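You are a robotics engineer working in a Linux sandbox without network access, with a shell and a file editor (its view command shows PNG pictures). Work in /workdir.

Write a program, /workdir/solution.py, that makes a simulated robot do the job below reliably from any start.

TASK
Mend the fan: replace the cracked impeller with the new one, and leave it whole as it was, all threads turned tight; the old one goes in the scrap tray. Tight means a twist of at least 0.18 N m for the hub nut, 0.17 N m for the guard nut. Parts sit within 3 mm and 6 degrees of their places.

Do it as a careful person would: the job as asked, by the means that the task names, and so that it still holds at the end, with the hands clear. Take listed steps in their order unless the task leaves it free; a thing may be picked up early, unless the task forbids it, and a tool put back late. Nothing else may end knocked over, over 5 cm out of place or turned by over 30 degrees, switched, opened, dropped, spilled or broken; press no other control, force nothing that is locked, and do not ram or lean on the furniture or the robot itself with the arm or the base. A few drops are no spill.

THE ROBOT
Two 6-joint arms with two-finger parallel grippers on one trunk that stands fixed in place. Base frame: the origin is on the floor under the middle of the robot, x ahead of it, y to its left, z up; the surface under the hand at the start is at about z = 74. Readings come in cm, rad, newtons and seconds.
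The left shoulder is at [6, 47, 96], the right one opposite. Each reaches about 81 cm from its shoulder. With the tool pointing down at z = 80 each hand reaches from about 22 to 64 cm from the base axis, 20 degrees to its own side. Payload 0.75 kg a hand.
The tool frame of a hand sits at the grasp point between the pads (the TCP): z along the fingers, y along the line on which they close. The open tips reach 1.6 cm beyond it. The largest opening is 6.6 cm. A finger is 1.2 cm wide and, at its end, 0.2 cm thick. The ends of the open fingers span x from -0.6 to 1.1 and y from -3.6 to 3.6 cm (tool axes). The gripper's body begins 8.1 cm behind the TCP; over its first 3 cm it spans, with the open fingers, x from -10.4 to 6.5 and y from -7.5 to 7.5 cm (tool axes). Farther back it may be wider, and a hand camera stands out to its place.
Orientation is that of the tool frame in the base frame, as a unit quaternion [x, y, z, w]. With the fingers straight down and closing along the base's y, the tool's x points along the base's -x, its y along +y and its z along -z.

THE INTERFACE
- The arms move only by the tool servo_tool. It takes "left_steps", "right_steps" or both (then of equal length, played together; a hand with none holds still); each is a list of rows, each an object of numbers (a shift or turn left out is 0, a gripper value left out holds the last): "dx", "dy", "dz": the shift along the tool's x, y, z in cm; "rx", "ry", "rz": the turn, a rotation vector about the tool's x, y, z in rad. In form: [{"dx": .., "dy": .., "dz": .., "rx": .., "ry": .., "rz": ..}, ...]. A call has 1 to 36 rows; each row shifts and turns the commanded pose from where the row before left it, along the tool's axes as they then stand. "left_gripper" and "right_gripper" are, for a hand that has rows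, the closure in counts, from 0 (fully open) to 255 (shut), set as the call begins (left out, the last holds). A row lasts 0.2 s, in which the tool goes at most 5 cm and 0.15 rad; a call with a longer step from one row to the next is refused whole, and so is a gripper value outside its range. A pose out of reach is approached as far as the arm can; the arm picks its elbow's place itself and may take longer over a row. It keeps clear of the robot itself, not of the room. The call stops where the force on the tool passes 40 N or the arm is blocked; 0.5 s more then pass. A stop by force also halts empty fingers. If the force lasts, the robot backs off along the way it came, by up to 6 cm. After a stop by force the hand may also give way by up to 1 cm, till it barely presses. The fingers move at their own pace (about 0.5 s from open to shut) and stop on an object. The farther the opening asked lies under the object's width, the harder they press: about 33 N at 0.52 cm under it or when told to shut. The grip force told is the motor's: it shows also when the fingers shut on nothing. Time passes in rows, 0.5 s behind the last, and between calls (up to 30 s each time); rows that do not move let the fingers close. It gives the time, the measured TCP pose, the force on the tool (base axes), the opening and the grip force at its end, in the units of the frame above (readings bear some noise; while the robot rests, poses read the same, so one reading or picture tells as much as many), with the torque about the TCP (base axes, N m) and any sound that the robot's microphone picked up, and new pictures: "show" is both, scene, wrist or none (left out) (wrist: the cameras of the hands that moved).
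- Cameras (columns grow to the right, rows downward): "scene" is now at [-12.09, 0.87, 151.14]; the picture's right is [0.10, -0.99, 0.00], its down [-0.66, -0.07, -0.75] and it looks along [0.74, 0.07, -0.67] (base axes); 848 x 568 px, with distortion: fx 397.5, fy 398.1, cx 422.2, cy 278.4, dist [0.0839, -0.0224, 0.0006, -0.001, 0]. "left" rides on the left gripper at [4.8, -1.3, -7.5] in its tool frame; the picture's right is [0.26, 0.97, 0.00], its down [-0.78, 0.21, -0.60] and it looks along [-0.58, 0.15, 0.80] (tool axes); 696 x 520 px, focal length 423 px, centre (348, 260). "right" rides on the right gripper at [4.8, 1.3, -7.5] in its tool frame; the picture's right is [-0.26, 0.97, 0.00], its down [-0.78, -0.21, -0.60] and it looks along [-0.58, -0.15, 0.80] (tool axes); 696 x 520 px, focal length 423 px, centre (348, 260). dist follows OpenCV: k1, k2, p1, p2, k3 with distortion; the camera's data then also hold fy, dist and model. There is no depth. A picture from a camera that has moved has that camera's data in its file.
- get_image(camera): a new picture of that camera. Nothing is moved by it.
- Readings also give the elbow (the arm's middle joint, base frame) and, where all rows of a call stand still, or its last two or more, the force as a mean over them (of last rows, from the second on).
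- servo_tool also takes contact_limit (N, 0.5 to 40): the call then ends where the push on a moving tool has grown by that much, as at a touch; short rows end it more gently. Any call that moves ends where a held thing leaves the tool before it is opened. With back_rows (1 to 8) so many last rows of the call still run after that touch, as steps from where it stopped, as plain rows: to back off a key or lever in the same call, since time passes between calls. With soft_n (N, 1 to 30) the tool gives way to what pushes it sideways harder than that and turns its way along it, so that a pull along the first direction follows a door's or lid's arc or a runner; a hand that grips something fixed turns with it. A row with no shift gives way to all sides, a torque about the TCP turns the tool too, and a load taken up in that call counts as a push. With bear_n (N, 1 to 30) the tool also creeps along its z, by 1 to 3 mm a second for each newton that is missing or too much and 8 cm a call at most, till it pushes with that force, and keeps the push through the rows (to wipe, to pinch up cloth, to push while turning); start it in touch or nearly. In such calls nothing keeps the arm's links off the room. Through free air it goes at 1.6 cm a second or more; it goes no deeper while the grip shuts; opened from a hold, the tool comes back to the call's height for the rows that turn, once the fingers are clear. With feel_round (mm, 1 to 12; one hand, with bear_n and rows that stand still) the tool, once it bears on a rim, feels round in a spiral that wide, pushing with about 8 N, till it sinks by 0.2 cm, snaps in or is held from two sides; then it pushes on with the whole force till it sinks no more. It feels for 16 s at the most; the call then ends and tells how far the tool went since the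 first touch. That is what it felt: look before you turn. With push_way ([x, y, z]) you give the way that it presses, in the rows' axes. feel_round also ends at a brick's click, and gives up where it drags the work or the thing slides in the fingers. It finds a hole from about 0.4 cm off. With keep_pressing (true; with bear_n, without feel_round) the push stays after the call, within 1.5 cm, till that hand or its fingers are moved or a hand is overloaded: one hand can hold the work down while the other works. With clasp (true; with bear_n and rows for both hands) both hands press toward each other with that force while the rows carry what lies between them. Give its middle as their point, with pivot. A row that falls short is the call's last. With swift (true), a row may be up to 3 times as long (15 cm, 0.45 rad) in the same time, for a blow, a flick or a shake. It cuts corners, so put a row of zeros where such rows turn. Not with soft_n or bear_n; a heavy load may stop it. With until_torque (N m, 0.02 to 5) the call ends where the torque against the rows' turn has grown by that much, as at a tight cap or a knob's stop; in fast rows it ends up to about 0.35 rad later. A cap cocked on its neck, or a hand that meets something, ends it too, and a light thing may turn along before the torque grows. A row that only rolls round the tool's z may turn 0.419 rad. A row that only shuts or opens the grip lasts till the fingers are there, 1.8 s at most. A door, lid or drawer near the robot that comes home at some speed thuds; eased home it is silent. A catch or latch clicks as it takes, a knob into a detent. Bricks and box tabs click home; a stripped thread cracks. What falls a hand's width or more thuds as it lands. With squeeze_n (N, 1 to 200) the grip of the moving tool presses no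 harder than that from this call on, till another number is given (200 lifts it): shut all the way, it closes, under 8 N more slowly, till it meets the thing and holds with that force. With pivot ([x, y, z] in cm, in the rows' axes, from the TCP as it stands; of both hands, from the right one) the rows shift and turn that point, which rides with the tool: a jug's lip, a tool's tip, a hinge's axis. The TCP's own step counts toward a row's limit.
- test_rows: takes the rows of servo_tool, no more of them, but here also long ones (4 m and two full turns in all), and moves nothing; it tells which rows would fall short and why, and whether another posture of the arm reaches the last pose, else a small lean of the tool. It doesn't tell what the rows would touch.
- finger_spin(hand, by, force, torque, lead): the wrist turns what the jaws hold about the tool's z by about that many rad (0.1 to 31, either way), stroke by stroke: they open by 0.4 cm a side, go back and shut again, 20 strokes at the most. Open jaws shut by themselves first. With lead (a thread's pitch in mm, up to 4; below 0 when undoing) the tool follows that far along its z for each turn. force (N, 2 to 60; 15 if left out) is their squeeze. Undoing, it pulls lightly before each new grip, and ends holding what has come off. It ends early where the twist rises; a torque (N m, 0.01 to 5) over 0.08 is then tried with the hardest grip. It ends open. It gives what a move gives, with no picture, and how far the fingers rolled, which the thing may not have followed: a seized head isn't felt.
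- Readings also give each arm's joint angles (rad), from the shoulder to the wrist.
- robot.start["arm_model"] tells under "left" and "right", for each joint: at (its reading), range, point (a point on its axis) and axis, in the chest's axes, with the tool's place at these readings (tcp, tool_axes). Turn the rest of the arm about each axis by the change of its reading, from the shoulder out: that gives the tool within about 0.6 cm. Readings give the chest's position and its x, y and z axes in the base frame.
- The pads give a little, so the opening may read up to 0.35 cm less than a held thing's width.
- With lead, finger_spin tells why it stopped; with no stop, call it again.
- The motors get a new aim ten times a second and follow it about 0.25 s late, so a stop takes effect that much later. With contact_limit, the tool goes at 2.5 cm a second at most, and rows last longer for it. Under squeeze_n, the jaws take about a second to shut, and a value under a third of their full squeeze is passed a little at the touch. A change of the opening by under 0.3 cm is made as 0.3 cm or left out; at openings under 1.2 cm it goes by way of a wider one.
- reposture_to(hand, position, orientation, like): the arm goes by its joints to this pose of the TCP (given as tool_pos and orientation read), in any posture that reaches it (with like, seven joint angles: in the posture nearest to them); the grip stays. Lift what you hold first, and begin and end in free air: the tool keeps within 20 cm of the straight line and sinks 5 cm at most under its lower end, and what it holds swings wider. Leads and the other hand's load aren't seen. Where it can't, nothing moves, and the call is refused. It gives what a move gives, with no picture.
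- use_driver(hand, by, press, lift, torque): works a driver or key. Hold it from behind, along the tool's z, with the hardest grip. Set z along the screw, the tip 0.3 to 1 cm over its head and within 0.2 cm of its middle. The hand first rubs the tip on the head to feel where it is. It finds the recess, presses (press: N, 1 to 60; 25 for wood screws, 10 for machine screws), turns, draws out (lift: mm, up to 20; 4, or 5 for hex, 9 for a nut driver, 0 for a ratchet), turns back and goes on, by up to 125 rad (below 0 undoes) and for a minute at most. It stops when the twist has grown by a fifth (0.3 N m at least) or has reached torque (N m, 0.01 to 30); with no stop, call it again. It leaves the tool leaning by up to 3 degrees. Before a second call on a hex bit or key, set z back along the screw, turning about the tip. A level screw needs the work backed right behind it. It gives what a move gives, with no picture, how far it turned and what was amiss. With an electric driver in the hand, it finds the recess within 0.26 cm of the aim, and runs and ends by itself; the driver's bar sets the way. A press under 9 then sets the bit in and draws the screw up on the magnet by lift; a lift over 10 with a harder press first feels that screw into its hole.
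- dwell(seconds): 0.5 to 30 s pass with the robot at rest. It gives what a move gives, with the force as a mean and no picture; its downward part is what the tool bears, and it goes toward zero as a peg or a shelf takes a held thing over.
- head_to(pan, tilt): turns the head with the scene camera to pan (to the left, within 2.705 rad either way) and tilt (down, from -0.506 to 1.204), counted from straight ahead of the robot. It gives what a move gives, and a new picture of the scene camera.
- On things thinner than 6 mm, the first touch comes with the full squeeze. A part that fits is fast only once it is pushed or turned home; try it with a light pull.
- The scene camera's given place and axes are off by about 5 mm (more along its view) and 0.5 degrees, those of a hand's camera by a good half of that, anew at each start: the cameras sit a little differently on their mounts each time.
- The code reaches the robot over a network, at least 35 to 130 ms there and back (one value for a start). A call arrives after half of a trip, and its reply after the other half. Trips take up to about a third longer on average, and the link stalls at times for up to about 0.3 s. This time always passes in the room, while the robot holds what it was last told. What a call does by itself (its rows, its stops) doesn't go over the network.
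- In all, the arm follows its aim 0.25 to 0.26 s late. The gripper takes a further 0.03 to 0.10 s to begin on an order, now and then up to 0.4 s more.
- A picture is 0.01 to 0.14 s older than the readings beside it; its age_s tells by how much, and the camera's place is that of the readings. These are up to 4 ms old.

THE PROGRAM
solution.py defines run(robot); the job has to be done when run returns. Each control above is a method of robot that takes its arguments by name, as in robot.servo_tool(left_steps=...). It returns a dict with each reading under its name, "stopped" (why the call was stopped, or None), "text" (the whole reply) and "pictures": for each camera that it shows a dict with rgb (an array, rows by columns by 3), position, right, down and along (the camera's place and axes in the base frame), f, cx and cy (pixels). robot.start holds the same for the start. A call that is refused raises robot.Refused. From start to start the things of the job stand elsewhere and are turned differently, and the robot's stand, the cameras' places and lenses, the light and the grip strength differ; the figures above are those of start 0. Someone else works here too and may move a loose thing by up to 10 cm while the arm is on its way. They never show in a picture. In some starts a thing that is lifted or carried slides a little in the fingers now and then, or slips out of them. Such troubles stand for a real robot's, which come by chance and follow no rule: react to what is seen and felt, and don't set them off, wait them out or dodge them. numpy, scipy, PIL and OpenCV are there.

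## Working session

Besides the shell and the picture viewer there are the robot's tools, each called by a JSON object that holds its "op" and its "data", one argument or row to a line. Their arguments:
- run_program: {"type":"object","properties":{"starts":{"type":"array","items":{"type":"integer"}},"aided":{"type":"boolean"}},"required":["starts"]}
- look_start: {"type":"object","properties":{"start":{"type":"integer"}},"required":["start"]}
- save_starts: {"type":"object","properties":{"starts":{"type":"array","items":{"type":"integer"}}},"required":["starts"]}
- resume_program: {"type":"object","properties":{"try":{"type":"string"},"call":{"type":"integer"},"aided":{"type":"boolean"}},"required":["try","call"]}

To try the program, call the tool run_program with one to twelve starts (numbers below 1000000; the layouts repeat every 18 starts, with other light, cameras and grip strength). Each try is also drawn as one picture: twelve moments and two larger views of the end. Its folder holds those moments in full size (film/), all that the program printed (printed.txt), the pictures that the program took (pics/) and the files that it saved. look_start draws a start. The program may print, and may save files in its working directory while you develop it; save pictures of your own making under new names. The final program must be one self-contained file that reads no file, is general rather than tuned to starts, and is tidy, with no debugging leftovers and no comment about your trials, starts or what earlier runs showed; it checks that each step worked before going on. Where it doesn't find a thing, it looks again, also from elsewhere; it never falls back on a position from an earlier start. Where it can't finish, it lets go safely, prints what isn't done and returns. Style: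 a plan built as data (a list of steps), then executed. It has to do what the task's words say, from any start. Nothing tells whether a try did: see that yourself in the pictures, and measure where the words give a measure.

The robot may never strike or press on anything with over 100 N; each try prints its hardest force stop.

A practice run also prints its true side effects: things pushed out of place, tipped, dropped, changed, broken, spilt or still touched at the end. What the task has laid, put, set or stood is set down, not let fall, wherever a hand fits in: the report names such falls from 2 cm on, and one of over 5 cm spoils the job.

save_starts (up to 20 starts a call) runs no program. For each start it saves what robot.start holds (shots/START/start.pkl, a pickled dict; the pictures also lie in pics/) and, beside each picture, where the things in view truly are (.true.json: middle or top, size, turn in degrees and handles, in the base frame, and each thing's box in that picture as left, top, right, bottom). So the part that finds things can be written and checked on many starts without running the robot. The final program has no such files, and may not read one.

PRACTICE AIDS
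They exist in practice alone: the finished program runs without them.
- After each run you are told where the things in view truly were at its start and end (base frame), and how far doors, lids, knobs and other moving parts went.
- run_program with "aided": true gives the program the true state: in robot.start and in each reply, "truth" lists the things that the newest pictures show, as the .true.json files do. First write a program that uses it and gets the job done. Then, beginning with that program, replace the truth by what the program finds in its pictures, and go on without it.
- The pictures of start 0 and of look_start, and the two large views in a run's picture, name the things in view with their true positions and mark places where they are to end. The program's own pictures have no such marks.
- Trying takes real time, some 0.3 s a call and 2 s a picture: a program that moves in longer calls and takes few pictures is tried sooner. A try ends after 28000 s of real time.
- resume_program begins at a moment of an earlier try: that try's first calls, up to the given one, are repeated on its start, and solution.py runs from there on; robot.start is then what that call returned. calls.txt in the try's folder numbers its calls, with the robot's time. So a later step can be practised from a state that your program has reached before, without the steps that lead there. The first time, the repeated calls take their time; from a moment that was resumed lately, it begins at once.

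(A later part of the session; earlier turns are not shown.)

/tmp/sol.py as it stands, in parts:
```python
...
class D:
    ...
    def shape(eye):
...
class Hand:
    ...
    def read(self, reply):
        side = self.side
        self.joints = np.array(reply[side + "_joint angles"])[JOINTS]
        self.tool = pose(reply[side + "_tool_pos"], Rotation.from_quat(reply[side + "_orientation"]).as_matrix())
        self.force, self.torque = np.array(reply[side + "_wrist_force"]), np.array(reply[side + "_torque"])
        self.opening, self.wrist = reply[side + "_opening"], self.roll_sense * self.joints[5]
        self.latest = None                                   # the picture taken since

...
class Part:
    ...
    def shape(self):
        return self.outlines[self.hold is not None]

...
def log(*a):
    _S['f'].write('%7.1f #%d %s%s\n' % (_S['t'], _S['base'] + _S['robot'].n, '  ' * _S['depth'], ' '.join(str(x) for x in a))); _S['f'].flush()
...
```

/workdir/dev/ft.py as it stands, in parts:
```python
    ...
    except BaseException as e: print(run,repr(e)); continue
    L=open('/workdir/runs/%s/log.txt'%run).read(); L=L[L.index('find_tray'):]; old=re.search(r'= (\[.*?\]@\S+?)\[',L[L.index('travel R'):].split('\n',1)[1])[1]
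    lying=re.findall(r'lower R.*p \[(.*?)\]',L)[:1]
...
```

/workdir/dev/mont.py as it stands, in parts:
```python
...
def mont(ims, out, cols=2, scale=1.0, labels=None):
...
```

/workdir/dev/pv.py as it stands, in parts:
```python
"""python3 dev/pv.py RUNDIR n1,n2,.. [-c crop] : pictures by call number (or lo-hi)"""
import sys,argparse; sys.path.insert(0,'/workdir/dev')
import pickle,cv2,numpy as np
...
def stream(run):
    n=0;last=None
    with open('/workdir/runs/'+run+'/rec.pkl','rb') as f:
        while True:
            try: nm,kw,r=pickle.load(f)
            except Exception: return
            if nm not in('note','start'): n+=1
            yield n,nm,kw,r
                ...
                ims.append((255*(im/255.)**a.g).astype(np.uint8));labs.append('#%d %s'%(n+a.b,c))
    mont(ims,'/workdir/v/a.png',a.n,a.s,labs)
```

{"op": "run_program", "data": {
  "starts": [72,73,74,75,76,77,78,79,80,81,83,84],
  "aided": true
}}

```text
start 72: the program ran to its end; ended at 2669 s after 1580 calls; force stops 0; side effects: none; picture: runs/062_start72/film.png
truly, at the start (base frame, cm): fan frame middle [46.2, 12.3, 79.7], turned -112.0 degrees; new impeller middle [46.9, 45.8, 76.0], turned 107.0 degrees; fan guard middle [47.2, 11.9, 86.3], turned -112.0 degrees; hub nut middle [46.2, 12.3, 85.0], turned -112.0 degrees; guard nut middle [55.3, 8.5, 85.7], turned -112.0 degrees; guard nut middle [44.8, 22.1, 85.7], turned -112.0 degrees; guard nut middle [38.4, 6.2, 85.7], turned -112.0 degrees; cracked impeller middle [46.2, 12.3, 81.8], turned -112.0 degrees; fan scrap top [43.3, -22.5, 74.4], turned -118.0 degrees; scrap tray middle [43.3, -22.5, 75.7], turned -118.0 degrees
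truly, at the end (base frame, cm): 
trouble: DROP guard nut0
trouble: DROP guard
trouble: DROP hub nut
hub nut tight: 0.38 N m
trouble: DROP guard nut0
trouble: the guard nut is nowhere to be seen
trouble: the guard nut is nowhere to be seen
trouble: the guard nut is nowhere to be seen
trouble: the guard nut is nowhere to be seen
trouble: the guard nut is nowhere to be seen
trouble: the guard nut is nowhere to be seen
trouble: the guard nut is nowhere to be seen
not done: screw on guard nut 1; screw on guard nut 2; screw on guard nut 3; tighten the guard nuts; put the fan back in its place; take the hands clear
t 2669 calls 1580 cpu 225

start 73: the program ran to its end; ended at 616 s after 419 calls; force stops 0; side effects: none; picture: runs/062_start73/film.png
truly, at the start (base frame, cm): fan frame middle [41.7, 22.0, 79.7], turned -72.0 degrees; new impeller middle [52.4, 58.6, 76.0], turned 141.0 degrees; fan guard middle [42.7, 22.3, 86.3], turned -72.0 degrees; hub nut middle [41.7, 22.0, 85.0], turned -72.0 degrees; guard nut middle [51.1, 25.1, 85.7], turned -72.0 degrees; guard nut middle [34.3, 28.5, 85.7], turned -72.0 degrees; guard nut middle [39.7, 12.3, 85.7], turned -72.0 degrees; cracked impeller middle [41.7, 22.0, 81.8], turned -72.0 degrees; fan scrap top [37.0, -15.7, 74.4], turned -89.0 degrees; scrap tray middle [37.0, -15.7, 75.7], turned -89.0 degrees
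truly, at the end (base frame, cm): fan frame middle [32.8, 9.0, 79.7], turned -75.0 degrees; new impeller middle [52.4, 58.6, 76.0], turned 141.0 degrees; fan guard middle [33.8, 9.3, 86.3], turned -74.0 degrees; guard nut middle [50.6, 24.5, 75.1], turned 52.0 degrees; guard nut middle [33.3, 17.1, 75.8], turned -3.0 degrees; guard nut middle [30.2, -0.6, 85.9], turned -147.0 degrees; cracked impeller middle [32.8, 9.0, 81.8], turned -75.0 degrees; fan scrap top [37.0, -15.7, 74.4], turned -89.0 degrees; scrap tray middle [37.0, -15.7, 75.7], turned -89.0 degrees
trouble: DROP guard nut1
trouble: the guard nut lies where it can't be got at
trouble: the guard nut lies where it can't be got at
trouble: the guard nut lies where it can't be got at
trouble: the guard nut lies where it can't be got at
trouble: the guard nut lies where it can't be got at
trouble: the guard nut lies where it can't be got at
trouble: the guard nut lies where it can't be got at
not done: take off guard nut 2; take off guard nut 3; take off the guard; take off the hub nut; put the cracked impeller in the scrap tray; fit the new impeller; screw on the hub nut; tighten the hub nut; fit the guard; screw on guard nut 1; screw on guard nut 2; screw on guard nut 3; tighten the guard nuts; put the fan back in its place; take the hands clear
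t 616 calls 419 cpu 63

start 74: the program ran to its end; ended at 3450 s after 2314 calls; force stops 0; side effects: none; picture: runs/062_start74/film.png
truly, at the start (base frame, cm): fan frame middle [43.2, 6.6, 79.7], turned -107.0 degrees; new impeller middle [53.1, 45.7, 76.0], turned 138.0 degrees; fan guard middle [44.2, 6.3, 86.3], turned -107.0 degrees; hub nut middle [43.2, 6.6, 85.0], turned -107.0 degrees; guard nut middle [52.7, 3.7, 85.7], turned -107.0 degrees; guard nut middle [41.0, 16.3, 85.7], turned -107.0 degrees; guard nut middle [36.0, -0.1, 85.7], turned -107.0 degrees; cracked impeller middle [43.2, 6.6, 81.8], turned -107.0 degrees; fan scrap top [36.4, -22.1, 74.4], turned -86.0 degrees; scrap tray middle [36.4, -22.1, 75.7], turned -86.0 degrees
truly, at the end (base frame, cm): fan frame middle [43.0, 7.4, 79.7], turned -100.0 degrees; new impeller middle [43.0, 7.4, 81.8], turned -154.0 degrees; fan guard middle [42.6, 8.4, 86.3], turned 20.0 degrees; hub nut middle [43.0, 7.4, 85.0], turned 77.0 degrees; guard nut middle [52.7, 5.6, 85.7], turned 131.0 degrees; guard nut middle [39.7, 16.7, 85.7], turned -17.0 degrees; guard nut middle [36.6, -0.2, 85.7], turned -74.0 degrees; cracked impeller middle [36.6, -21.8, 76.4], turned -96.0 degrees; fan scrap top [36.4, -22.1, 74.4], turned -86.0 degrees; scrap tray middle [36.4, -22.1, 75.7], turned -86.0 degrees
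trouble: DROP guard nut2
trouble: DROP hub nut
trouble: the hub nut doesn't show where it should be
hub nut tight: 0.39 N m
trouble: the guard doesn't show where it should be
trouble: DROP guard
trouble: the guard nut doesn't show where it should be
trouble: the guard nut doesn't find its place
trouble: DROP guard nut2
guard nuts tight: 0.54 N m at 13 degrees past the seat, 0.46 N m at 13 degrees past the seat, 0.55 N m at 10 degrees past the seat
done: the fan is mended
t 3450 calls 2314 cpu 220

start 75: the program ran to its end; ended at 1108 s after 603 calls; force stops 0; side effects: fan nut0 on the floor; picture: runs/062_start75/film.png
truly, at the start (base frame, cm): fan frame middle [40.3, 10.6, 79.7], turned -91.0 degrees; new impeller middle [42.1, 39.6, 76.0], turned -129.0 degrees; fan guard middle [41.4, 10.6, 86.3], turned -91.0 degrees; hub nut middle [40.3, 10.6, 85.0], turned -91.0 degrees; guard nut middle [50.2, 10.5, 85.7], turned -91.0 degrees; guard nut middle [35.5, 19.3, 85.7], turned -91.0 degrees; guard nut middle [35.2, 2.1, 85.7], turned -91.0 degrees; cracked impeller middle [40.3, 10.6, 81.8], turned -91.0 degrees; fan scrap top [38.5, -18.6, 74.4], turned -73.0 degrees; scrap tray middle [38.5, -18.6, 75.7], turned -73.0 degrees; leaflet middle [68.0, 14.0, 87.3], turned -94.0 degrees
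truly, at the end (base frame, cm): fan frame middle [33.8, 9.5, 79.7], turned -90.0 degrees; new impeller middle [42.1, 39.6, 76.0], turned -129.0 degrees; fan guard middle [34.8, 9.4, 86.3], turned -90.0 degrees; guard nut middle [21.5, 153.5, 1.1], turned -121.0 degrees; guard nut middle [28.8, 18.1, 85.9], turned -164.0 degrees; guard nut middle [28.8, 0.9, 85.9], turned -162.0 degrees; cracked impeller middle [33.8, 9.5, 81.8], turned -90.0 degrees; fan scrap top [38.5, -18.6, 74.4], turned -73.0 degrees; scrap tray middle [38.5, -18.6, 75.7], turned -73.0 degrees
trouble: DROP guard nut0
trouble: the guard nut is nowhere to be seen
trouble: the guard nut is nowhere to be seen
trouble: the guard nut is nowhere to be seen
trouble: the guard nut is nowhere to be seen
trouble: the guard nut is nowhere to be seen
trouble: the guard nut is nowhere to be seen
trouble: the guard nut is nowhere to be seen
not done: take off guard nut 1; take off guard nut 2; take off guard nut 3; take off the guard; take off the hub nut; put the cracked impeller in the scrap tray; fit the new impeller; screw on the hub nut; tighten the hub nut; fit the guard; screw on guard nut 1; screw on guard nut 2; screw on guard nut 3; tighten the guard nuts; put the fan back in its place; take the hands clear
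t 1108 calls 603 cpu 97

start 76: the program ran to its end; ended at 6710 s after 4548 calls; force stops 1, the hardest at 42 N; side effects: none; picture: runs/062_start76/film.png
truly, at the start (base frame, cm): fan frame middle [42.0, 5.8, 79.7], turned -72.0 degrees; new impeller middle [41.7, 37.0, 76.0], turned -171.0 degrees; fan guard middle [43.0, 6.1, 86.3], turned -72.0 degrees; hub nut middle [42.0, 5.8, 85.0], turned -72.0 degrees; guard nut middle [51.4, 8.9, 85.7], turned -72.0 degrees; guard nut middle [34.6, 12.4, 85.7], turned -72.0 degrees; guard nut middle [40.0, -3.9, 85.7], turned -72.0 degrees; cracked impeller middle [42.0, 5.8, 81.8], turned -72.0 degrees; fan scrap top [37.2, -24.1, 74.4], turned -91.0 degrees; scrap tray middle [37.2, -24.1, 75.7], turned -91.0 degrees; leaflet middle [71.7, 3.8, 87.3], turned -102.0 degrees
truly, at the end (base frame, cm): fan frame middle [42.3, 6.1, 79.7], turned -75.0 degrees; new impeller middle [42.4, 6.0, 81.8], turned 150.0 degrees; fan guard middle [42.1, 5.0, 86.3], turned 165.0 degrees; guard nut middle [51.9, 8.6, 85.7], turned -19.0 degrees; guard nut middle [35.3, 13.0, 85.7], turned 8.0 degrees; guard nut middle [39.8, -3.5, 85.7], turned 172.0 degrees; cracked impeller middle [37.2, -24.3, 76.4], turned -51.0 degrees; fan scrap top [37.2, -24.1, 74.4], turned -91.0 degrees; scrap tray middle [37.2, -24.1, 75.7], turned -91.0 degrees
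trouble: DROP guard nut1
trouble: the left hand bears on something
trouble: DROP guard
trouble: DROP hub nut
trouble: the hub nut doesn't show where it should be
trouble: the new impeller doesn't show where it should be
hub nut tight: 0.40 N m
trouble: the guard nut doesn't show where it should be
trouble: DROP guard nut1
trouble: the guard nut slipped out of the fingers
trouble: the left arm was stopped: stopped in row 5 (left hand): the force on the tool passed its limit at 42 N (the readings are from after the stop); the commanded pose is now the measured one
trouble: the guard nut slipped out of the fingers
trouble: a guard nut jammed
trouble: a guard nut jammed
trouble: a guard nut jammed
trouble: a guard nut jammed
guard nuts tight: 0.31 N m at 13 degrees past the seat, 0.45 N m at 10 degrees past the seat, 0.51 N m at 14 degrees past the seat
done: the fan is mended
t 6710 calls 4548 cpu 434

start 77: the program ran to its end; ended at 2011 s after 1049 calls; force stops 0; side effects: none; picture: runs/062_start77/film.png
truly, at the start (base frame, cm): fan frame middle [45.9, 16.4, 79.7], turned -116.0 degrees; new impeller middle [47.8, 45.2, 76.0], turned -92.0 degrees; fan guard middle [46.9, 15.9, 86.3], turned -116.0 degrees; hub nut middle [45.9, 16.4, 85.0], turned -116.0 degrees; guard nut middle [54.8, 12.0, 85.7], turned -116.0 degrees; guard nut middle [45.3, 26.3, 85.7], turned -116.0 degrees; guard nut middle [37.7, 10.9, 85.7], turned -116.0 degrees; cracked impeller middle [45.9, 16.4, 81.8], turned -116.0 degrees; fan scrap top [40.0, -12.1, 74.4], turned -97.0 degrees; scrap tray middle [40.0, -12.1, 75.7], turned -97.0 degrees
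truly, at the end (base frame, cm): fan frame middle [35.1, 15.3, 79.7], turned -117.0 degrees; new impeller middle [29.4, 32.8, 76.0], turned -100.0 degrees; fan guard middle [36.9, 63.3, 76.1], turned -40.0 degrees; hub nut middle [61.6, 40.5, 75.1], turned 33.0 degrees; guard nut middle [52.4, 30.6, 75.1], turned 22.0 degrees; guard nut middle [57.1, 35.2, 75.1], turned 20.0 degrees; guard nut middle [57.5, 56.4, 75.1], turned 34.0 degrees; cracked impeller middle [39.7, -11.3, 76.4], turned -106.0 degrees; fan scrap top [40.0, -12.1, 74.4], turned -97.0 degrees; scrap tray middle [40.0, -12.1, 75.7], turned -97.0 degrees
trouble: DROP guard nut2
trouble: DROP new impeller
trouble: the new impeller is nowhere to be seen
trouble: the new impeller is nowhere to be seen
trouble: the new impeller is nowhere to be seen
trouble: the new impeller is nowhere to be seen
trouble: the new impeller is nowhere to be seen
trouble: the new impeller is nowhere to be seen
trouble: the new impeller is nowhere to be seen
not done: fit the new impeller; screw on the hub nut; tighten the hub nut; fit the guard; screw on guard nut 1; screw on guard nut 2; screw on guard nut 3; tighten the guard nuts; put the fan back in its place; take the hands clear
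t 2011 calls 1049 cpu 212

start 78: the program ran to its end; ended at 2350 s after 1396 calls; force stops 0; side effects: none; picture: runs/062_start78/film.png
truly, at the start (base frame, cm): fan frame middle [46.7, 9.0, 79.7], turned -123.0 degrees; new impeller middle [41.2, 35.9, 76.0], turned -107.0 degrees; fan guard middle [47.6, 8.4, 86.3], turned -123.0 degrees; hub nut middle [46.7, 9.0, 85.0], turned -123.0 degrees; guard nut middle [55.0, 3.6, 85.7], turned -123.0 degrees; guard nut middle [47.2, 18.9, 85.7], turned -123.0 degrees; guard nut middle [37.9, 4.5, 85.7], turned -123.0 degrees; cracked impeller middle [46.7, 9.0, 81.8], turned -123.0 degrees; fan scrap top [44.4, -24.6, 74.4], turned -83.0 degrees; scrap tray middle [44.4, -24.6, 75.7], turned -83.0 degrees
truly, at the end (base frame, cm): fan frame middle [33.5, 11.1, 79.7], turned -125.0 degrees; new impeller middle [33.5, 11.1, 81.8], turned 93.0 degrees; fan guard middle [34.3, 10.4, 86.3], turned -125.0 degrees; hub nut middle [33.5, 11.1, 85.0], turned -136.0 degrees; guard nut middle [41.6, 5.4, 85.8], turned -93.0 degrees; guard nut middle [39.9, 49.0, 75.1], turned 49.0 degrees; cracked impeller middle [44.3, -23.9, 76.4], turned -132.0 degrees; fan scrap top [44.4, -24.6, 74.4], turned -83.0 degrees; scrap tray middle [44.4, -24.6, 75.7], turned -83.0 degrees
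trouble: DROP guard nut0
trouble: DROP hub nut
hub nut tight: 0.39 N m
trouble: DROP guard
trouble: the guard nut doesn't show where it should be
trouble: DROP guard nut0
trouble: the guard nut doesn't show where it should be
trouble: the guard nut is nowhere to be seen
trouble: the guard nut is nowhere to be seen
trouble: the guard nut is nowhere to be seen
trouble: the guard nut is nowhere to be seen
trouble: the guard nut is nowhere to be seen
trouble: the guard nut is nowhere to be seen
trouble: the guard nut is nowhere to be seen
not done: screw on guard nut 2; screw on guard nut 3; tighten the guard nuts; put the fan back in its place; take the hands clear
t 2350 calls 1396 cpu 158

start 79: the program ran to its end; ended at 1651 s after 847 calls; force stops 0; side effects: fan impeller old was dropped, not set down; picture: runs/062_start79/film.png
truly, at the start (base frame, cm): fan frame middle [41.9, 10.3, 79.7], turned -114.0 degrees; new impeller middle [50.1, 44.4, 76.0], turned -118.0 degrees; fan guard middle [42.9, 9.8, 86.3], turned -114.0 degrees; hub nut middle [41.9, 10.3, 85.0], turned -114.0 degrees; guard nut middle [51.0, 6.3, 85.7], turned -114.0 degrees; guard nut middle [40.8, 20.1, 85.7], turned -114.0 degrees; guard nut middle [33.9, 4.4, 85.7], turned -114.0 degrees; cracked impeller middle [41.9, 10.3, 81.8], turned -114.0 degrees; fan scrap top [39.0, -17.6, 74.4], turned -77.0 degrees; scrap tray middle [39.0, -17.6, 75.7], turned -77.0 degrees
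truly, at the end (base frame, cm): fan frame middle [33.1, 10.1, 79.7], turned -116.0 degrees; new impeller middle [50.1, 44.4, 76.0], turned -118.0 degrees; fan guard middle [36.7, 59.4, 76.1], turned -35.0 degrees; hub nut middle [53.6, 21.3, 75.1], turned 18.0 degrees; guard nut middle [41.7, 30.6, 75.1], turned 15.0 degrees; guard nut middle [48.9, 27.2, 75.1], turned -26.0 degrees; guard nut middle [40.5, 36.6, 75.1], turned 45.0 degrees; cracked impeller middle [36.5, -12.8, 77.9], turned -112.0 degrees; fan scrap top [39.0, -17.6, 74.4], turned -77.0 degrees; scrap tray middle [39.0, -17.6, 75.7], turned -77.0 degrees
trouble: DROP guard nut1
trouble: DROP cracked impeller
trouble: the cracked impeller is nowhere to be seen
trouble: the cracked impeller is nowhere to be seen
trouble: the cracked impeller is nowhere to be seen
trouble: the cracked impeller is nowhere to be seen
trouble: the cracked impeller is nowhere to be seen
trouble: the cracked impeller is nowhere to be seen
trouble: the cracked impeller is nowhere to be seen
not done: put the cracked impeller in the scrap tray; fit the new impeller; screw on the hub nut; tighten the hub nut; fit the guard; screw on guard nut 1; screw on guard nut 2; screw on guard nut 3; tighten the guard nuts; put the fan back in its place; take the hands clear
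t 1651 calls 847 cpu 165

start 80: the program ran to its end; ended at 2007 s after 1068 calls; force stops 3, the hardest at 42 N; side effects: none; picture: runs/062_start80/film.png
truly, at the start (base frame, cm): fan frame middle [43.3, 16.9, 79.7], turned -136.0 degrees; new impeller middle [48.2, 54.4, 76.0], turned 114.0 degrees; fan guard middle [44.0, 16.1, 86.3], turned -136.0 degrees; hub nut middle [43.3, 16.9, 85.0], turned -136.0 degrees; guard nut middle [50.2, 9.8, 85.7], turned -136.0 degrees; guard nut middle [46.0, 26.4, 85.7], turned -136.0 degrees; guard nut middle [33.7, 14.4, 85.7], turned -136.0 degrees; cracked impeller middle [43.3, 16.9, 81.8], turned -136.0 degrees; fan scrap top [37.3, -16.5, 74.4], turned -103.0 degrees; scrap tray middle [37.3, -16.5, 75.7], turned -103.0 degrees; leaflet middle [71.2, 18.3, 87.3], turned -91.0 degrees
truly, at the end (base frame, cm): fan frame middle [34.8, 11.7, 79.7], turned -135.0 degrees; new impeller middle [48.2, 54.4, 76.0], turned 114.0 degrees; fan guard middle [47.4, 32.5, 76.1], turned -132.0 degrees; guard nut middle [58.0, 45.8, 75.1], turned 19.0 degrees; guard nut middle [37.4, 46.8, 75.1], turned 7.0 degrees; guard nut middle [60.4, 50.7, 75.1], turned 107.0 degrees; cracked impeller middle [34.8, 11.7, 81.8], turned -135.0 degrees; fan scrap top [37.3, -16.5, 74.4], turned -103.0 degrees; scrap tray middle [37.3, -16.5, 75.7], turned -103.0 degrees
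trouble: DROP guard nut2
trouble: the left arm was stopped: stopped in row 5 (left hand): the force on the tool passed its limit at 41 N (the readings are from after the stop); the commanded pose is now the measured one
trouble: the left arm was stopped: stopped in row 5 (left hand): the force on the tool passed its limit at 42 N (the readings are from after the stop); the commanded pose is now the measured one
trouble: the left arm was stopped: stopped in row 5 (left hand): the force on the tool passed its limit at 42 N (the readings are from after the stop); the commanded pose is now the measured one
trouble: DROP guard
trouble: DROP hub nut
trouble: the hub nut is nowhere to be seen
trouble: the hub nut is nowhere to be seen
trouble: the hub nut is nowhere to be seen
trouble: the hub nut is nowhere to be seen
trouble: the hub nut is nowhere to be seen
trouble: the hub nut is nowhere to be seen
trouble: the hub nut is nowhere to be seen
not done: take off the hub nut; put the cracked impeller in the scrap tray; fit the new impeller; screw on the hub nut; tighten the hub nut; fit the guard; screw on guard nut 1; screw on guard nut 2; screw on guard nut 3; tighten the guard nuts; put the fan back in its place; take the hands clear
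t 2007 calls 1068 cpu 134

start 81: the program ran to its end; ended at 780 s after 466 calls; force stops 0; side effects: none; picture: runs/062_start81/film.png
truly, at the start (base frame, cm): fan frame middle [39.2, 12.1, 79.7], turned -62.0 degrees; new impeller middle [36.5, 38.3, 76.0], turned 103.0 degrees; fan guard middle [40.2, 12.6, 86.3], turned -62.0 degrees; hub nut middle [39.2, 12.1, 85.0], turned -62.0 degrees; guard nut middle [48.0, 16.8, 85.7], turned -62.0 degrees; guard nut middle [30.8, 17.3, 85.7], turned -62.0 degrees; guard nut middle [38.9, 2.2, 85.7], turned -62.0 degrees; cracked impeller middle [39.2, 12.1, 81.8], turned -62.0 degrees; fan scrap top [42.1, -22.1, 74.4], turned -121.0 degrees; scrap tray middle [42.1, -22.1, 75.7], turned -121.0 degrees; leaflet middle [68.0, 16.1, 87.3], turned -91.0 degrees
truly, at the end (base frame, cm): fan frame middle [34.0, 10.2, 79.7], turned -59.0 degrees; new impeller middle [36.5, 38.3, 76.0], turned 103.0 degrees; fan guard middle [34.9, 10.7, 86.3], turned -59.0 degrees; hub nut middle [34.0, 10.2, 85.0], turned -59.0 degrees; guard nut middle [31.4, 23.0, 75.2], turned 39.0 degrees; guard nut middle [25.3, 15.0, 85.9], turned -131.0 degrees; guard nut middle [34.2, 0.3, 85.9], turned -132.0 degrees; cracked impeller middle [34.0, 10.2, 81.8], turned -59.0 degrees; fan scrap top [42.1, -22.1, 74.4], turned -121.0 degrees; scrap tray middle [42.1, -22.1, 75.7], turned -121.0 degrees
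trouble: DROP guard nut0
trouble: the left hand bears on something
trouble: the left hand bears on something
trouble: the left hand bears on something
trouble: the left hand bears on something
trouble: the left hand bears on something
trouble: the left hand bears on something
trouble: the left hand bears on something
not done: take off guard nut 1; take off guard nut 2; take off guard nut 3; take off the guard; take off the hub nut; put the cracked impeller in the scrap tray; fit the new impeller; screw on the hub nut; tighten the hub nut; fit the guard; screw on guard nut 1; screw on guard nut 2; screw on guard nut 3; tighten the guard nuts; put the fan back in its place; take the hands clear
t 780 calls 466 cpu 63

start 83: the program ran to its end; ended at 1675 s after 868 calls; force stops 0; side effects: fan impeller old was dropped, not set down; picture: runs/062_start83/film.png
truly, at the start (base frame, cm): fan frame middle [38.8, 5.1, 79.7], turned -152.0 degrees; new impeller middle [34.7, 42.7, 76.0], turned -58.0 degrees; fan guard middle [39.3, 4.1, 86.3], turned -152.0 degrees; hub nut middle [38.8, 5.1, 85.0], turned -152.0 degrees; guard nut middle [43.5, -3.7, 85.7], turned -152.0 degrees; guard nut middle [44.0, 13.5, 85.7], turned -152.0 degrees; guard nut middle [28.9, 5.3, 85.7], turned -152.0 degrees; cracked impeller middle [38.8, 5.0, 81.8], turned -152.0 degrees; fan scrap top [39.6, -25.7, 74.4], turned -117.0 degrees; scrap tray middle [39.6, -25.7, 75.7], turned -117.0 degrees
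truly, at the end (base frame, cm): fan frame middle [34.0, 12.1, 79.7], turned -148.0 degrees; new impeller middle [34.9, 42.5, 76.0], turned -48.0 degrees; fan guard middle [63.0, 53.6, 76.1], turned -88.0 degrees; hub nut middle [46.4, 31.3, 75.1], turned -6.0 degrees; guard nut middle [47.0, 41.5, 75.1], turned 3.0 degrees; guard nut middle [53.9, 42.3, 75.1], turned -8.0 degrees; guard nut middle [51.4, 26.2, 75.1], turned 114.0 degrees; cracked impeller middle [36.3, -6.2, 76.2], turned -137.0 degrees; fan scrap top [39.6, -25.7, 74.4], turned -117.0 degrees; scrap tray middle [39.6, -25.7, 75.7], turned -117.0 degrees
trouble: DROP guard nut2
trouble: DROP cracked impeller
trouble: the cracked impeller is nowhere to be seen
trouble: the cracked impeller is nowhere to be seen
trouble: the cracked impeller is nowhere to be seen
trouble: the cracked impeller is nowhere to be seen
trouble: the cracked impeller is nowhere to be seen
trouble: the cracked impeller is nowhere to be seen
trouble: the cracked impeller is nowhere to be seen
not done: put the cracked impeller in the scrap tray; fit the new impeller; screw on the hub nut; tighten the hub nut; fit the guard; screw on guard nut 1; screw on guard nut 2; screw on guard nut 3; tighten the guard nuts; put the fan back in its place; take the hands clear
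t 1675 calls 868 cpu 199

start 84: the program ran to its end; ended at 3796 s after 2437 calls; force stops 2, the hardest at 44 N; side effects: none; picture: runs/062_start84/film.png
truly, at the start (base frame, cm): fan frame middle [37.2, 10.9, 79.7], turned -111.0 degrees; new impeller middle [34.3, 43.9, 76.0], turned -84.0 degrees; fan guard middle [38.2, 10.6, 86.3], turned -111.0 degrees; hub nut middle [37.2, 10.9, 85.0], turned -111.0 degrees; guard nut middle [46.4, 7.4, 85.7], turned -111.0 degrees; guard nut middle [35.6, 20.7, 85.7], turned -111.0 degrees; guard nut middle [29.5, 4.7, 85.7], turned -111.0 degrees; cracked impeller middle [37.2, 10.9, 81.8], turned -111.0 degrees; fan scrap top [43.5, -17.1, 74.4], turned -87.0 degrees; scrap tray middle [43.5, -17.1, 75.7], turned -87.0 degrees; leaflet middle [65.5, 24.4, 87.3], turned -84.0 degrees
truly, at the end (base frame, cm): fan frame middle [36.7, 10.3, 79.7], turned -123.0 degrees; new impeller middle [36.7, 10.3, 81.8], turned -133.0 degrees; fan guard middle [37.6, 9.8, 86.3], turned -122.0 degrees; hub nut middle [36.7, 10.3, 85.0], turned -81.0 degrees; guard nut middle [45.0, 5.0, 85.7], turned -68.0 degrees; guard nut middle [37.1, 20.2, 85.7], turned -42.0 degrees; guard nut middle [27.9, 5.8, 85.7], turned -55.0 degrees; cracked impeller middle [43.1, -16.8, 76.4], turned -117.0 degrees; fan scrap top [43.5, -17.1, 74.4], turned -87.0 degrees; scrap tray middle [43.5, -17.1, 75.7], turned -87.0 degrees
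trouble: DROP guard nut0
trouble: DROP guard
trouble: DROP hub nut
trouble: the left arm was stopped: stopped in row 1 (left hand): the force on the tool passed its limit at 44 N (the readings are from after the stop); the commanded pose is now the measured one
trouble: the left arm was stopped: stopped in row 4 (left hand): the force on the tool passed its limit at 42 N (the readings are from after the stop); the commanded pose is now the measured one
hub nut tight: 0.35 N m
trouble: DROP guard nut0
trouble: the guard nut had slid in the fingers
trouble: a guard nut jammed
trouble: a guard nut jammed
guard nuts tight: 0.51 N m at 10 degrees past the seat, 0.38 N m at 16 degrees past the seat, 0.36 N m at 15 degrees past the seat
done: the fan is mended
t 3796 calls 2437 cpu 230
```

```bash
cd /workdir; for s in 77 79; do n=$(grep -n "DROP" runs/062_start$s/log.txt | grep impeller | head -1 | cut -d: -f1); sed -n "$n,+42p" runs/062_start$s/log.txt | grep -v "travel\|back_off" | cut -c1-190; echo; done
```

```text
 1020.1 #694     DROP new impeller [44.67 37.98 93.12]
 1020.1 #694     !! bring Trouble('DROP new impeller') 
 1021.7 #696   find_fan  L 
 1027.7 #698     sight_fan  L 72 turns=(-0.08,0,0.08) lifts=(-1,0,1) = sup 0.92 n149 [36.24 15.09 73.77]@-25 tilt 2.3 true [35.1, 15.3] y-27.0 t0
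 1027.7 #698 ==== STEP 14 fit the new impeller
 1027.7 #698 fit_impeller  
 1027.7 #698   bring  new impeller 10.88 1.20 (0.20,0.20,0.10,0.00,0.00,0.02) 
 1027.7 #698     recover  new impeller 
 1027.7 #698       hunt  L new impeller 
 1032.1 #700         suspects  . new impeller  = ()
 1038.5 #702         suspects  . new impeller  = ()
 1043.9 #704         suspects  . new impeller  = ()
 1058.8 #707         suspects  . new impeller  = ()
 1066.2 #709         suspects  . new impeller  = ([29.17 33.21 74.  ]@0)
 1066.2 #709         inspect  L new impeller [29.17 33.21 74.  ]@0 
 1072.1 #711           suspects  . new impeller  = ()
 1077.0 #713           suspects  . new impeller  = ()
 1088.2 #716           suspects  . new impeller  = ()
 1092.5 #718           suspects  . new impeller  = ()
 1092.5 #718         = None
 1096.2 #720         suspects  . new impeller  = ([29.29 33.1  74.  ]@0)
 1096.2 #721         suspects  . new impeller  = ([29.13 33.16 74.  ]@0)
 1100.5 #723         suspects  . new impeller  = ()
 1107.5 #725         suspects  . new impeller  = ()
 1113.5 #727         suspects  . new impeller  = ()
 1119.8 #729         suspects  . new impeller  = ()

  936.5 #589   DROP cracked impeller [37.15 -9.7  93.2 ]
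  936.5 #589   !! scrap_impeller Trouble('DROP cracked impeller') 
  943.6 #592   find_fan  L 
  946.9 #594     sight_fan  L 72 turns=(-0.08,0,0.08) lifts=(-1,0,1) = sup 0.92 n175 [33.43 10.43 73.8 ]@-20 tilt 1.0 true [33.1, 10.1] y-26.0 t0
  946.9 #594 ==== STEP 13 put the cracked impeller in the scrap tray
  946.9 #594 scrap_impeller  
  951.7 #595   hunt  R cracked impeller 
  955.0 #597     suspects  . cracked impeller  = ()
  960.2 #599     suspects  . cracked impeller  = ()
  966.2 #601     suspects  . cracked impeller  = ()
  966.2 #602     suspects  . cracked impeller  = ()
  966.2 #603     suspects  . cracked impeller  = ()
  972.1 #605     suspects  . cracked impeller  = ()
  978.1 #607     suspects  . cracked impeller  = ()
  985.0 #609     suspects  . cracked impeller  = ()
  993.0 #611     suspects  . cracked impeller  = ()
  998.3 #613     suspects  . cracked impeller  = ()
 1003.6 #615     suspects  . cracked impeller  = ()
 1015.0 #618     suspects  . cracked impeller  = ()
 1021.9 #621     suspects  . cracked impeller  = ()
 1029.8 #624     suspects  . cracked impeller  = ()
 1039.8 #627     suspects  . cracked impeller  = ()
```

```bash
cd /workdir && cat dev/mont.py; python3 - <<'E'
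import sys; sys.path.insert(0,'/workdir/dev')
from pv import *
ims=[]
for run,ns in (('062_start77',(711,713,716)),('062_start79',(597,599,601)),('062_start83',None)):
    if ns is None:
        import re
        L=open('/workdir/runs/%s/log.txt'%run).read(); L=L[L.index('DROP cracked'):]; ns=[int(x) for x in re.findall(r'#(\d+) +suspects',L)[:3]]; print(ns)
    for n,nm,kw,r in stream(run):
        if n in ns and r.get('pictures'):
            p=list(r['pictures'].values())[0]; im=cv2.resize(cv2.imdecode(p['rgb'],1)[:,:,::-1],(522,390)); cv2.putText(im,'%s %d'%(run[-2:],n),(5,25),0,.8,(0,255,255),2); ims.append(im)
        if n>max(ns): break
cv2.imwrite('/workdir/v/a.png',np.vstack([np.hstack(ims[i:i+3]) for i in (0,3,6)]))
E
```

```text
import cv2, numpy as np, sys
def mont(ims, out, cols=2, scale=1.0, labels=None):
    o=[]
    for i,im in enumerate(ims):
        im=np.ascontiguousarray(im)
        if scale!=1: im=cv2.resize(im,None,fx=scale,fy=scale,interpolation=cv2.INTER_AREA if scale<1 else cv2.INTER_CUBIC)
        else: im=im.copy()
        if labels: cv2.putText(im,str(labels[i]),(4,16),0,.5,(0,255,255),1,cv2.LINE_AA)
        o.append(im)
    h=max(i.shape[0] for i in o); w=max(i.shape[1] for i in o)
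    rows=(len(o)+cols-1)//cols
    M=np.zeros((rows*h,cols*w,3),np.uint8)
    for i,im in enumerate(o): M[i//cols*h:i//cols*h+im.shape[0], i%cols*w:i%cols*w+im.shape[1]]=im
    cv2.imwrite(out,M)
[612, 614, 616]
```

View /workdir/v/a.png

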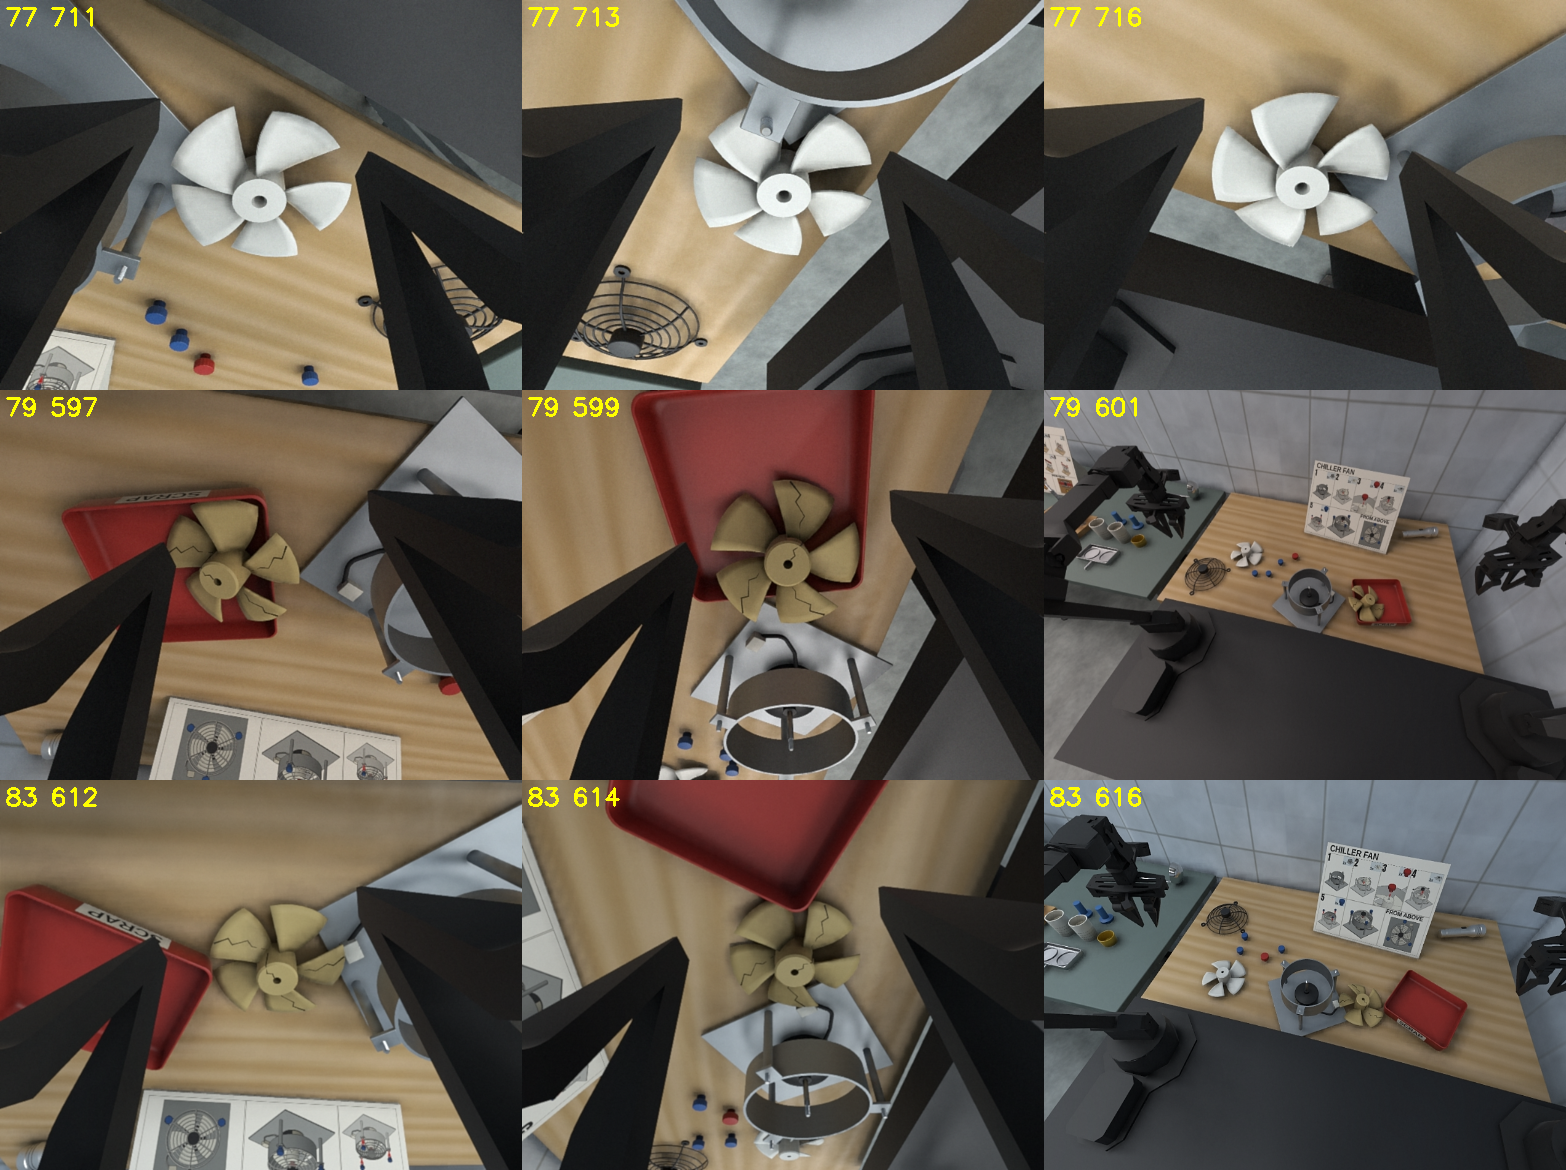

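```bash
cd /workdir && for s in 78 72 80; do f=runs/062_start$s/log.txt; n=$(grep -n "!!.*nowhere" $f | head -1 | cut -d: -f1); m=$(head -$n $f | grep -n "DROP\|!! fit" | tail -1 | cut -d: -f1); sed -n "$((m-3)),${n}p" $f | grep -v "travel\|back_off\|= ()$\|STEP\|screw_on\|recover\|find_fan\|start_thread" | cut -c1-170 | head -24; echo; done
```

```text
 1744.4 #1143     take  L guard nut1 
 1755.4 #1146         !! fit guard nut sup 0.00 n8 [52.47 34.33 72.8 ]@99
 1755.4 #1146         !! sight Trouble("the guard nut doesn't show where it should be") 
 1764.0 #1150     sight_fan  L 72 turns=(-0.08,0,0.08) lifts=(-1,0,1) = sup 0.87 n399 [32.54 10.7  73.97]@-34 tilt 1.9 true [33.5, 11.1] y-35.0 t0
 1764.0 #1150       hunt  L guard nut1 
 1843.7 #1183         !! hunt Trouble('the guard nut is nowhere to be seen') 

 1955.5 #1315     REPLY None ['heard: thud'] p [40.98 22.54 93.48] F [-2.4  2.7 -0.9] w 2.94
 1956.5 #1316     DROP guard nut0 [41.02 22.52 93.48]
 1964.3 #1320     sight_fan  L 72 turns=(-0.08,0,0.08) lifts=(-1,0,1) = sup 0.92 n322 [31.52  7.16 73.97]@-9 tilt 1.9
 1964.3 #1320       hunt  L guard nut0 
 2022.8 #1345         suspects  . guard nut0  = ([87.97 34.17 74.  ]@0)
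 2022.8 #1345         inspect  L guard nut0 [87.97 34.17 74.  ]@0 
 2022.8 #1345         = None
 2060.1 #1355         !! hunt Trouble('the guard nut is nowhere to be seen') 

 1161.2 #707         REPLY None ['heard: thud, thud\nstops so far: 3, the hardest at 42 N'] p [35.59 38.38 94.35] F [1.9 0.  0.2] w 3.42
 1162.2 #708         REPLY None ['heard: thud\nstops so far: 3, the hardest at 42 N'] p [35.58 38.4  94.35] F [ 2.1 -1.1  0. ] w 0.00
 1162.2 #708         DROP hub nut [35.58 38.4  94.35]
 1162.2 #708         !! hover Trouble('DROP hub nut') 
 1163.2 #709   REPLY None ['stops so far: 3, the hardest at 42 N'] p [35.56 38.41 94.36] F [ 1.9  1.3 -1. ] w 1.00
 1167.3 #710       REPLY None ['stops so far: 3, the hardest at 42 N'] p [ 34.18  13.07 101.58] F [-1.8  1.8 -1.2] w 3.20
 1167.3 #711     sight_fan  L 72 turns=(-0.08,0,0.08) lifts=(-1,0,1) = sup 0.91 n214 [33.43 12.41 74.08]@-44 tilt 3.1 true [34.8, 11.7] y-45.0 t0
 1167.3 #711 take_off_nut  None 
 1167.3 #711   unscrew  hub nut 
 1167.3 #711   park  hub nut 
 1167.3 #711     take  L hub nut 
 1167.3 #711       hunt  L hub nut 
 1172.2 #712           REPLY None ['stops so far: 3, the hardest at 42 N'] p [22.05 47.68 97.09] F [ 0.5 -0.5  0.9] w 6.60
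 1172.2 #713         suspects  . hub nut  = ([35.77  7.36 86.71]@0)
 1172.2 #713         inspect  L hub nut [35.77  7.36 86.71]@0 
 1176.1 #714             REPLY None ['stops so far: 3, the hardest at 42 N'] p [30.17 12.25 96.2 ] F [-1.2  3.1  0.1] w 6.60
 1179.5 #716             REPLY None ['stops so far: 3, the hardest at 42 N'] p [32.13  2.07 95.99] F [-1.2  4.7 -0.8] w 6.60
 1179.5 #717           suspects  . hub nut  = ([45.87 -8.13 74.  ]@0)
 1187.3 #718             REPLY None ['stops so far: 3, the hardest at 42 N'] p [43.22  6.95 96.11] F [ 1.  -0.1  0.5] w 6.60
 1187.3 #719         = None
 1194.0 #720           REPLY None ['stops so far: 3, the hardest at 42 N'] p [25.91 26.13 96.68] F [ 1.6 -0.6 -0.2] w 6.60
 1197.1 #722           REPLY None ['stops so far: 3, the hardest at 42 N'] p [47.22 29.92 96.5 ] F [-1.9  1.8 -0.5] w 6.60
 1205.0 #724           REPLY None ['stops so far: 3, the hardest at 42 N'] p [44.42 48.39 96.39] F [ 1.9  0.3 -0.1] w 6.60
 1206.8 #725           REPLY None ['stops so far: 3, the hardest at 42 N'] p [43.97 51.47 96.4 ] F [ 2.4 -0.7 -0.4] w 6.60
```

```bash
cd /workdir && cat > dev/mv.py <<'E'
"""mv.py RUN:n,n,.. ... : pictures of dev runs (n or s = the last scene picture)"""
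import sys; sys.path.insert(0,'/workdir/dev')
from pv import *
ims=[]
for a in sys.argv[1:]:
    run,ns=a.split(':'); want=[int(x) for x in ns.split(',') if x!='s']; last=None
    for n,nm,kw,r in stream(run):
        if r.get('pictures'):
            if nm=='head_to' and (last is None or n-last[0]>6): last=(n,r)
            if n in want: ims.append(('%s %d'%(run[9:],n),list(r['pictures'].values())[0]))
    if 's' in ns.split(','): ims.append(('%s %d'%(run[9:],last[0]),last[1]['pictures']['scene']))
o=[]
for l,p in ims:
    im=cv2.imdecode(p['rgb'],1)[:,:,::-1]
    o.append(cv2.resize(im[100:490,150:672] if im.shape[1]>700 else im,(522,390)))
mont(o,'/workdir/v/a.png',3,1,[l for l,_ in ims])
E
python3 dev/mv.py 062_start78:1146,1152,s 062_start72:1322,1324,s 062_start80:713,722,s
```

```text
(no output)
```

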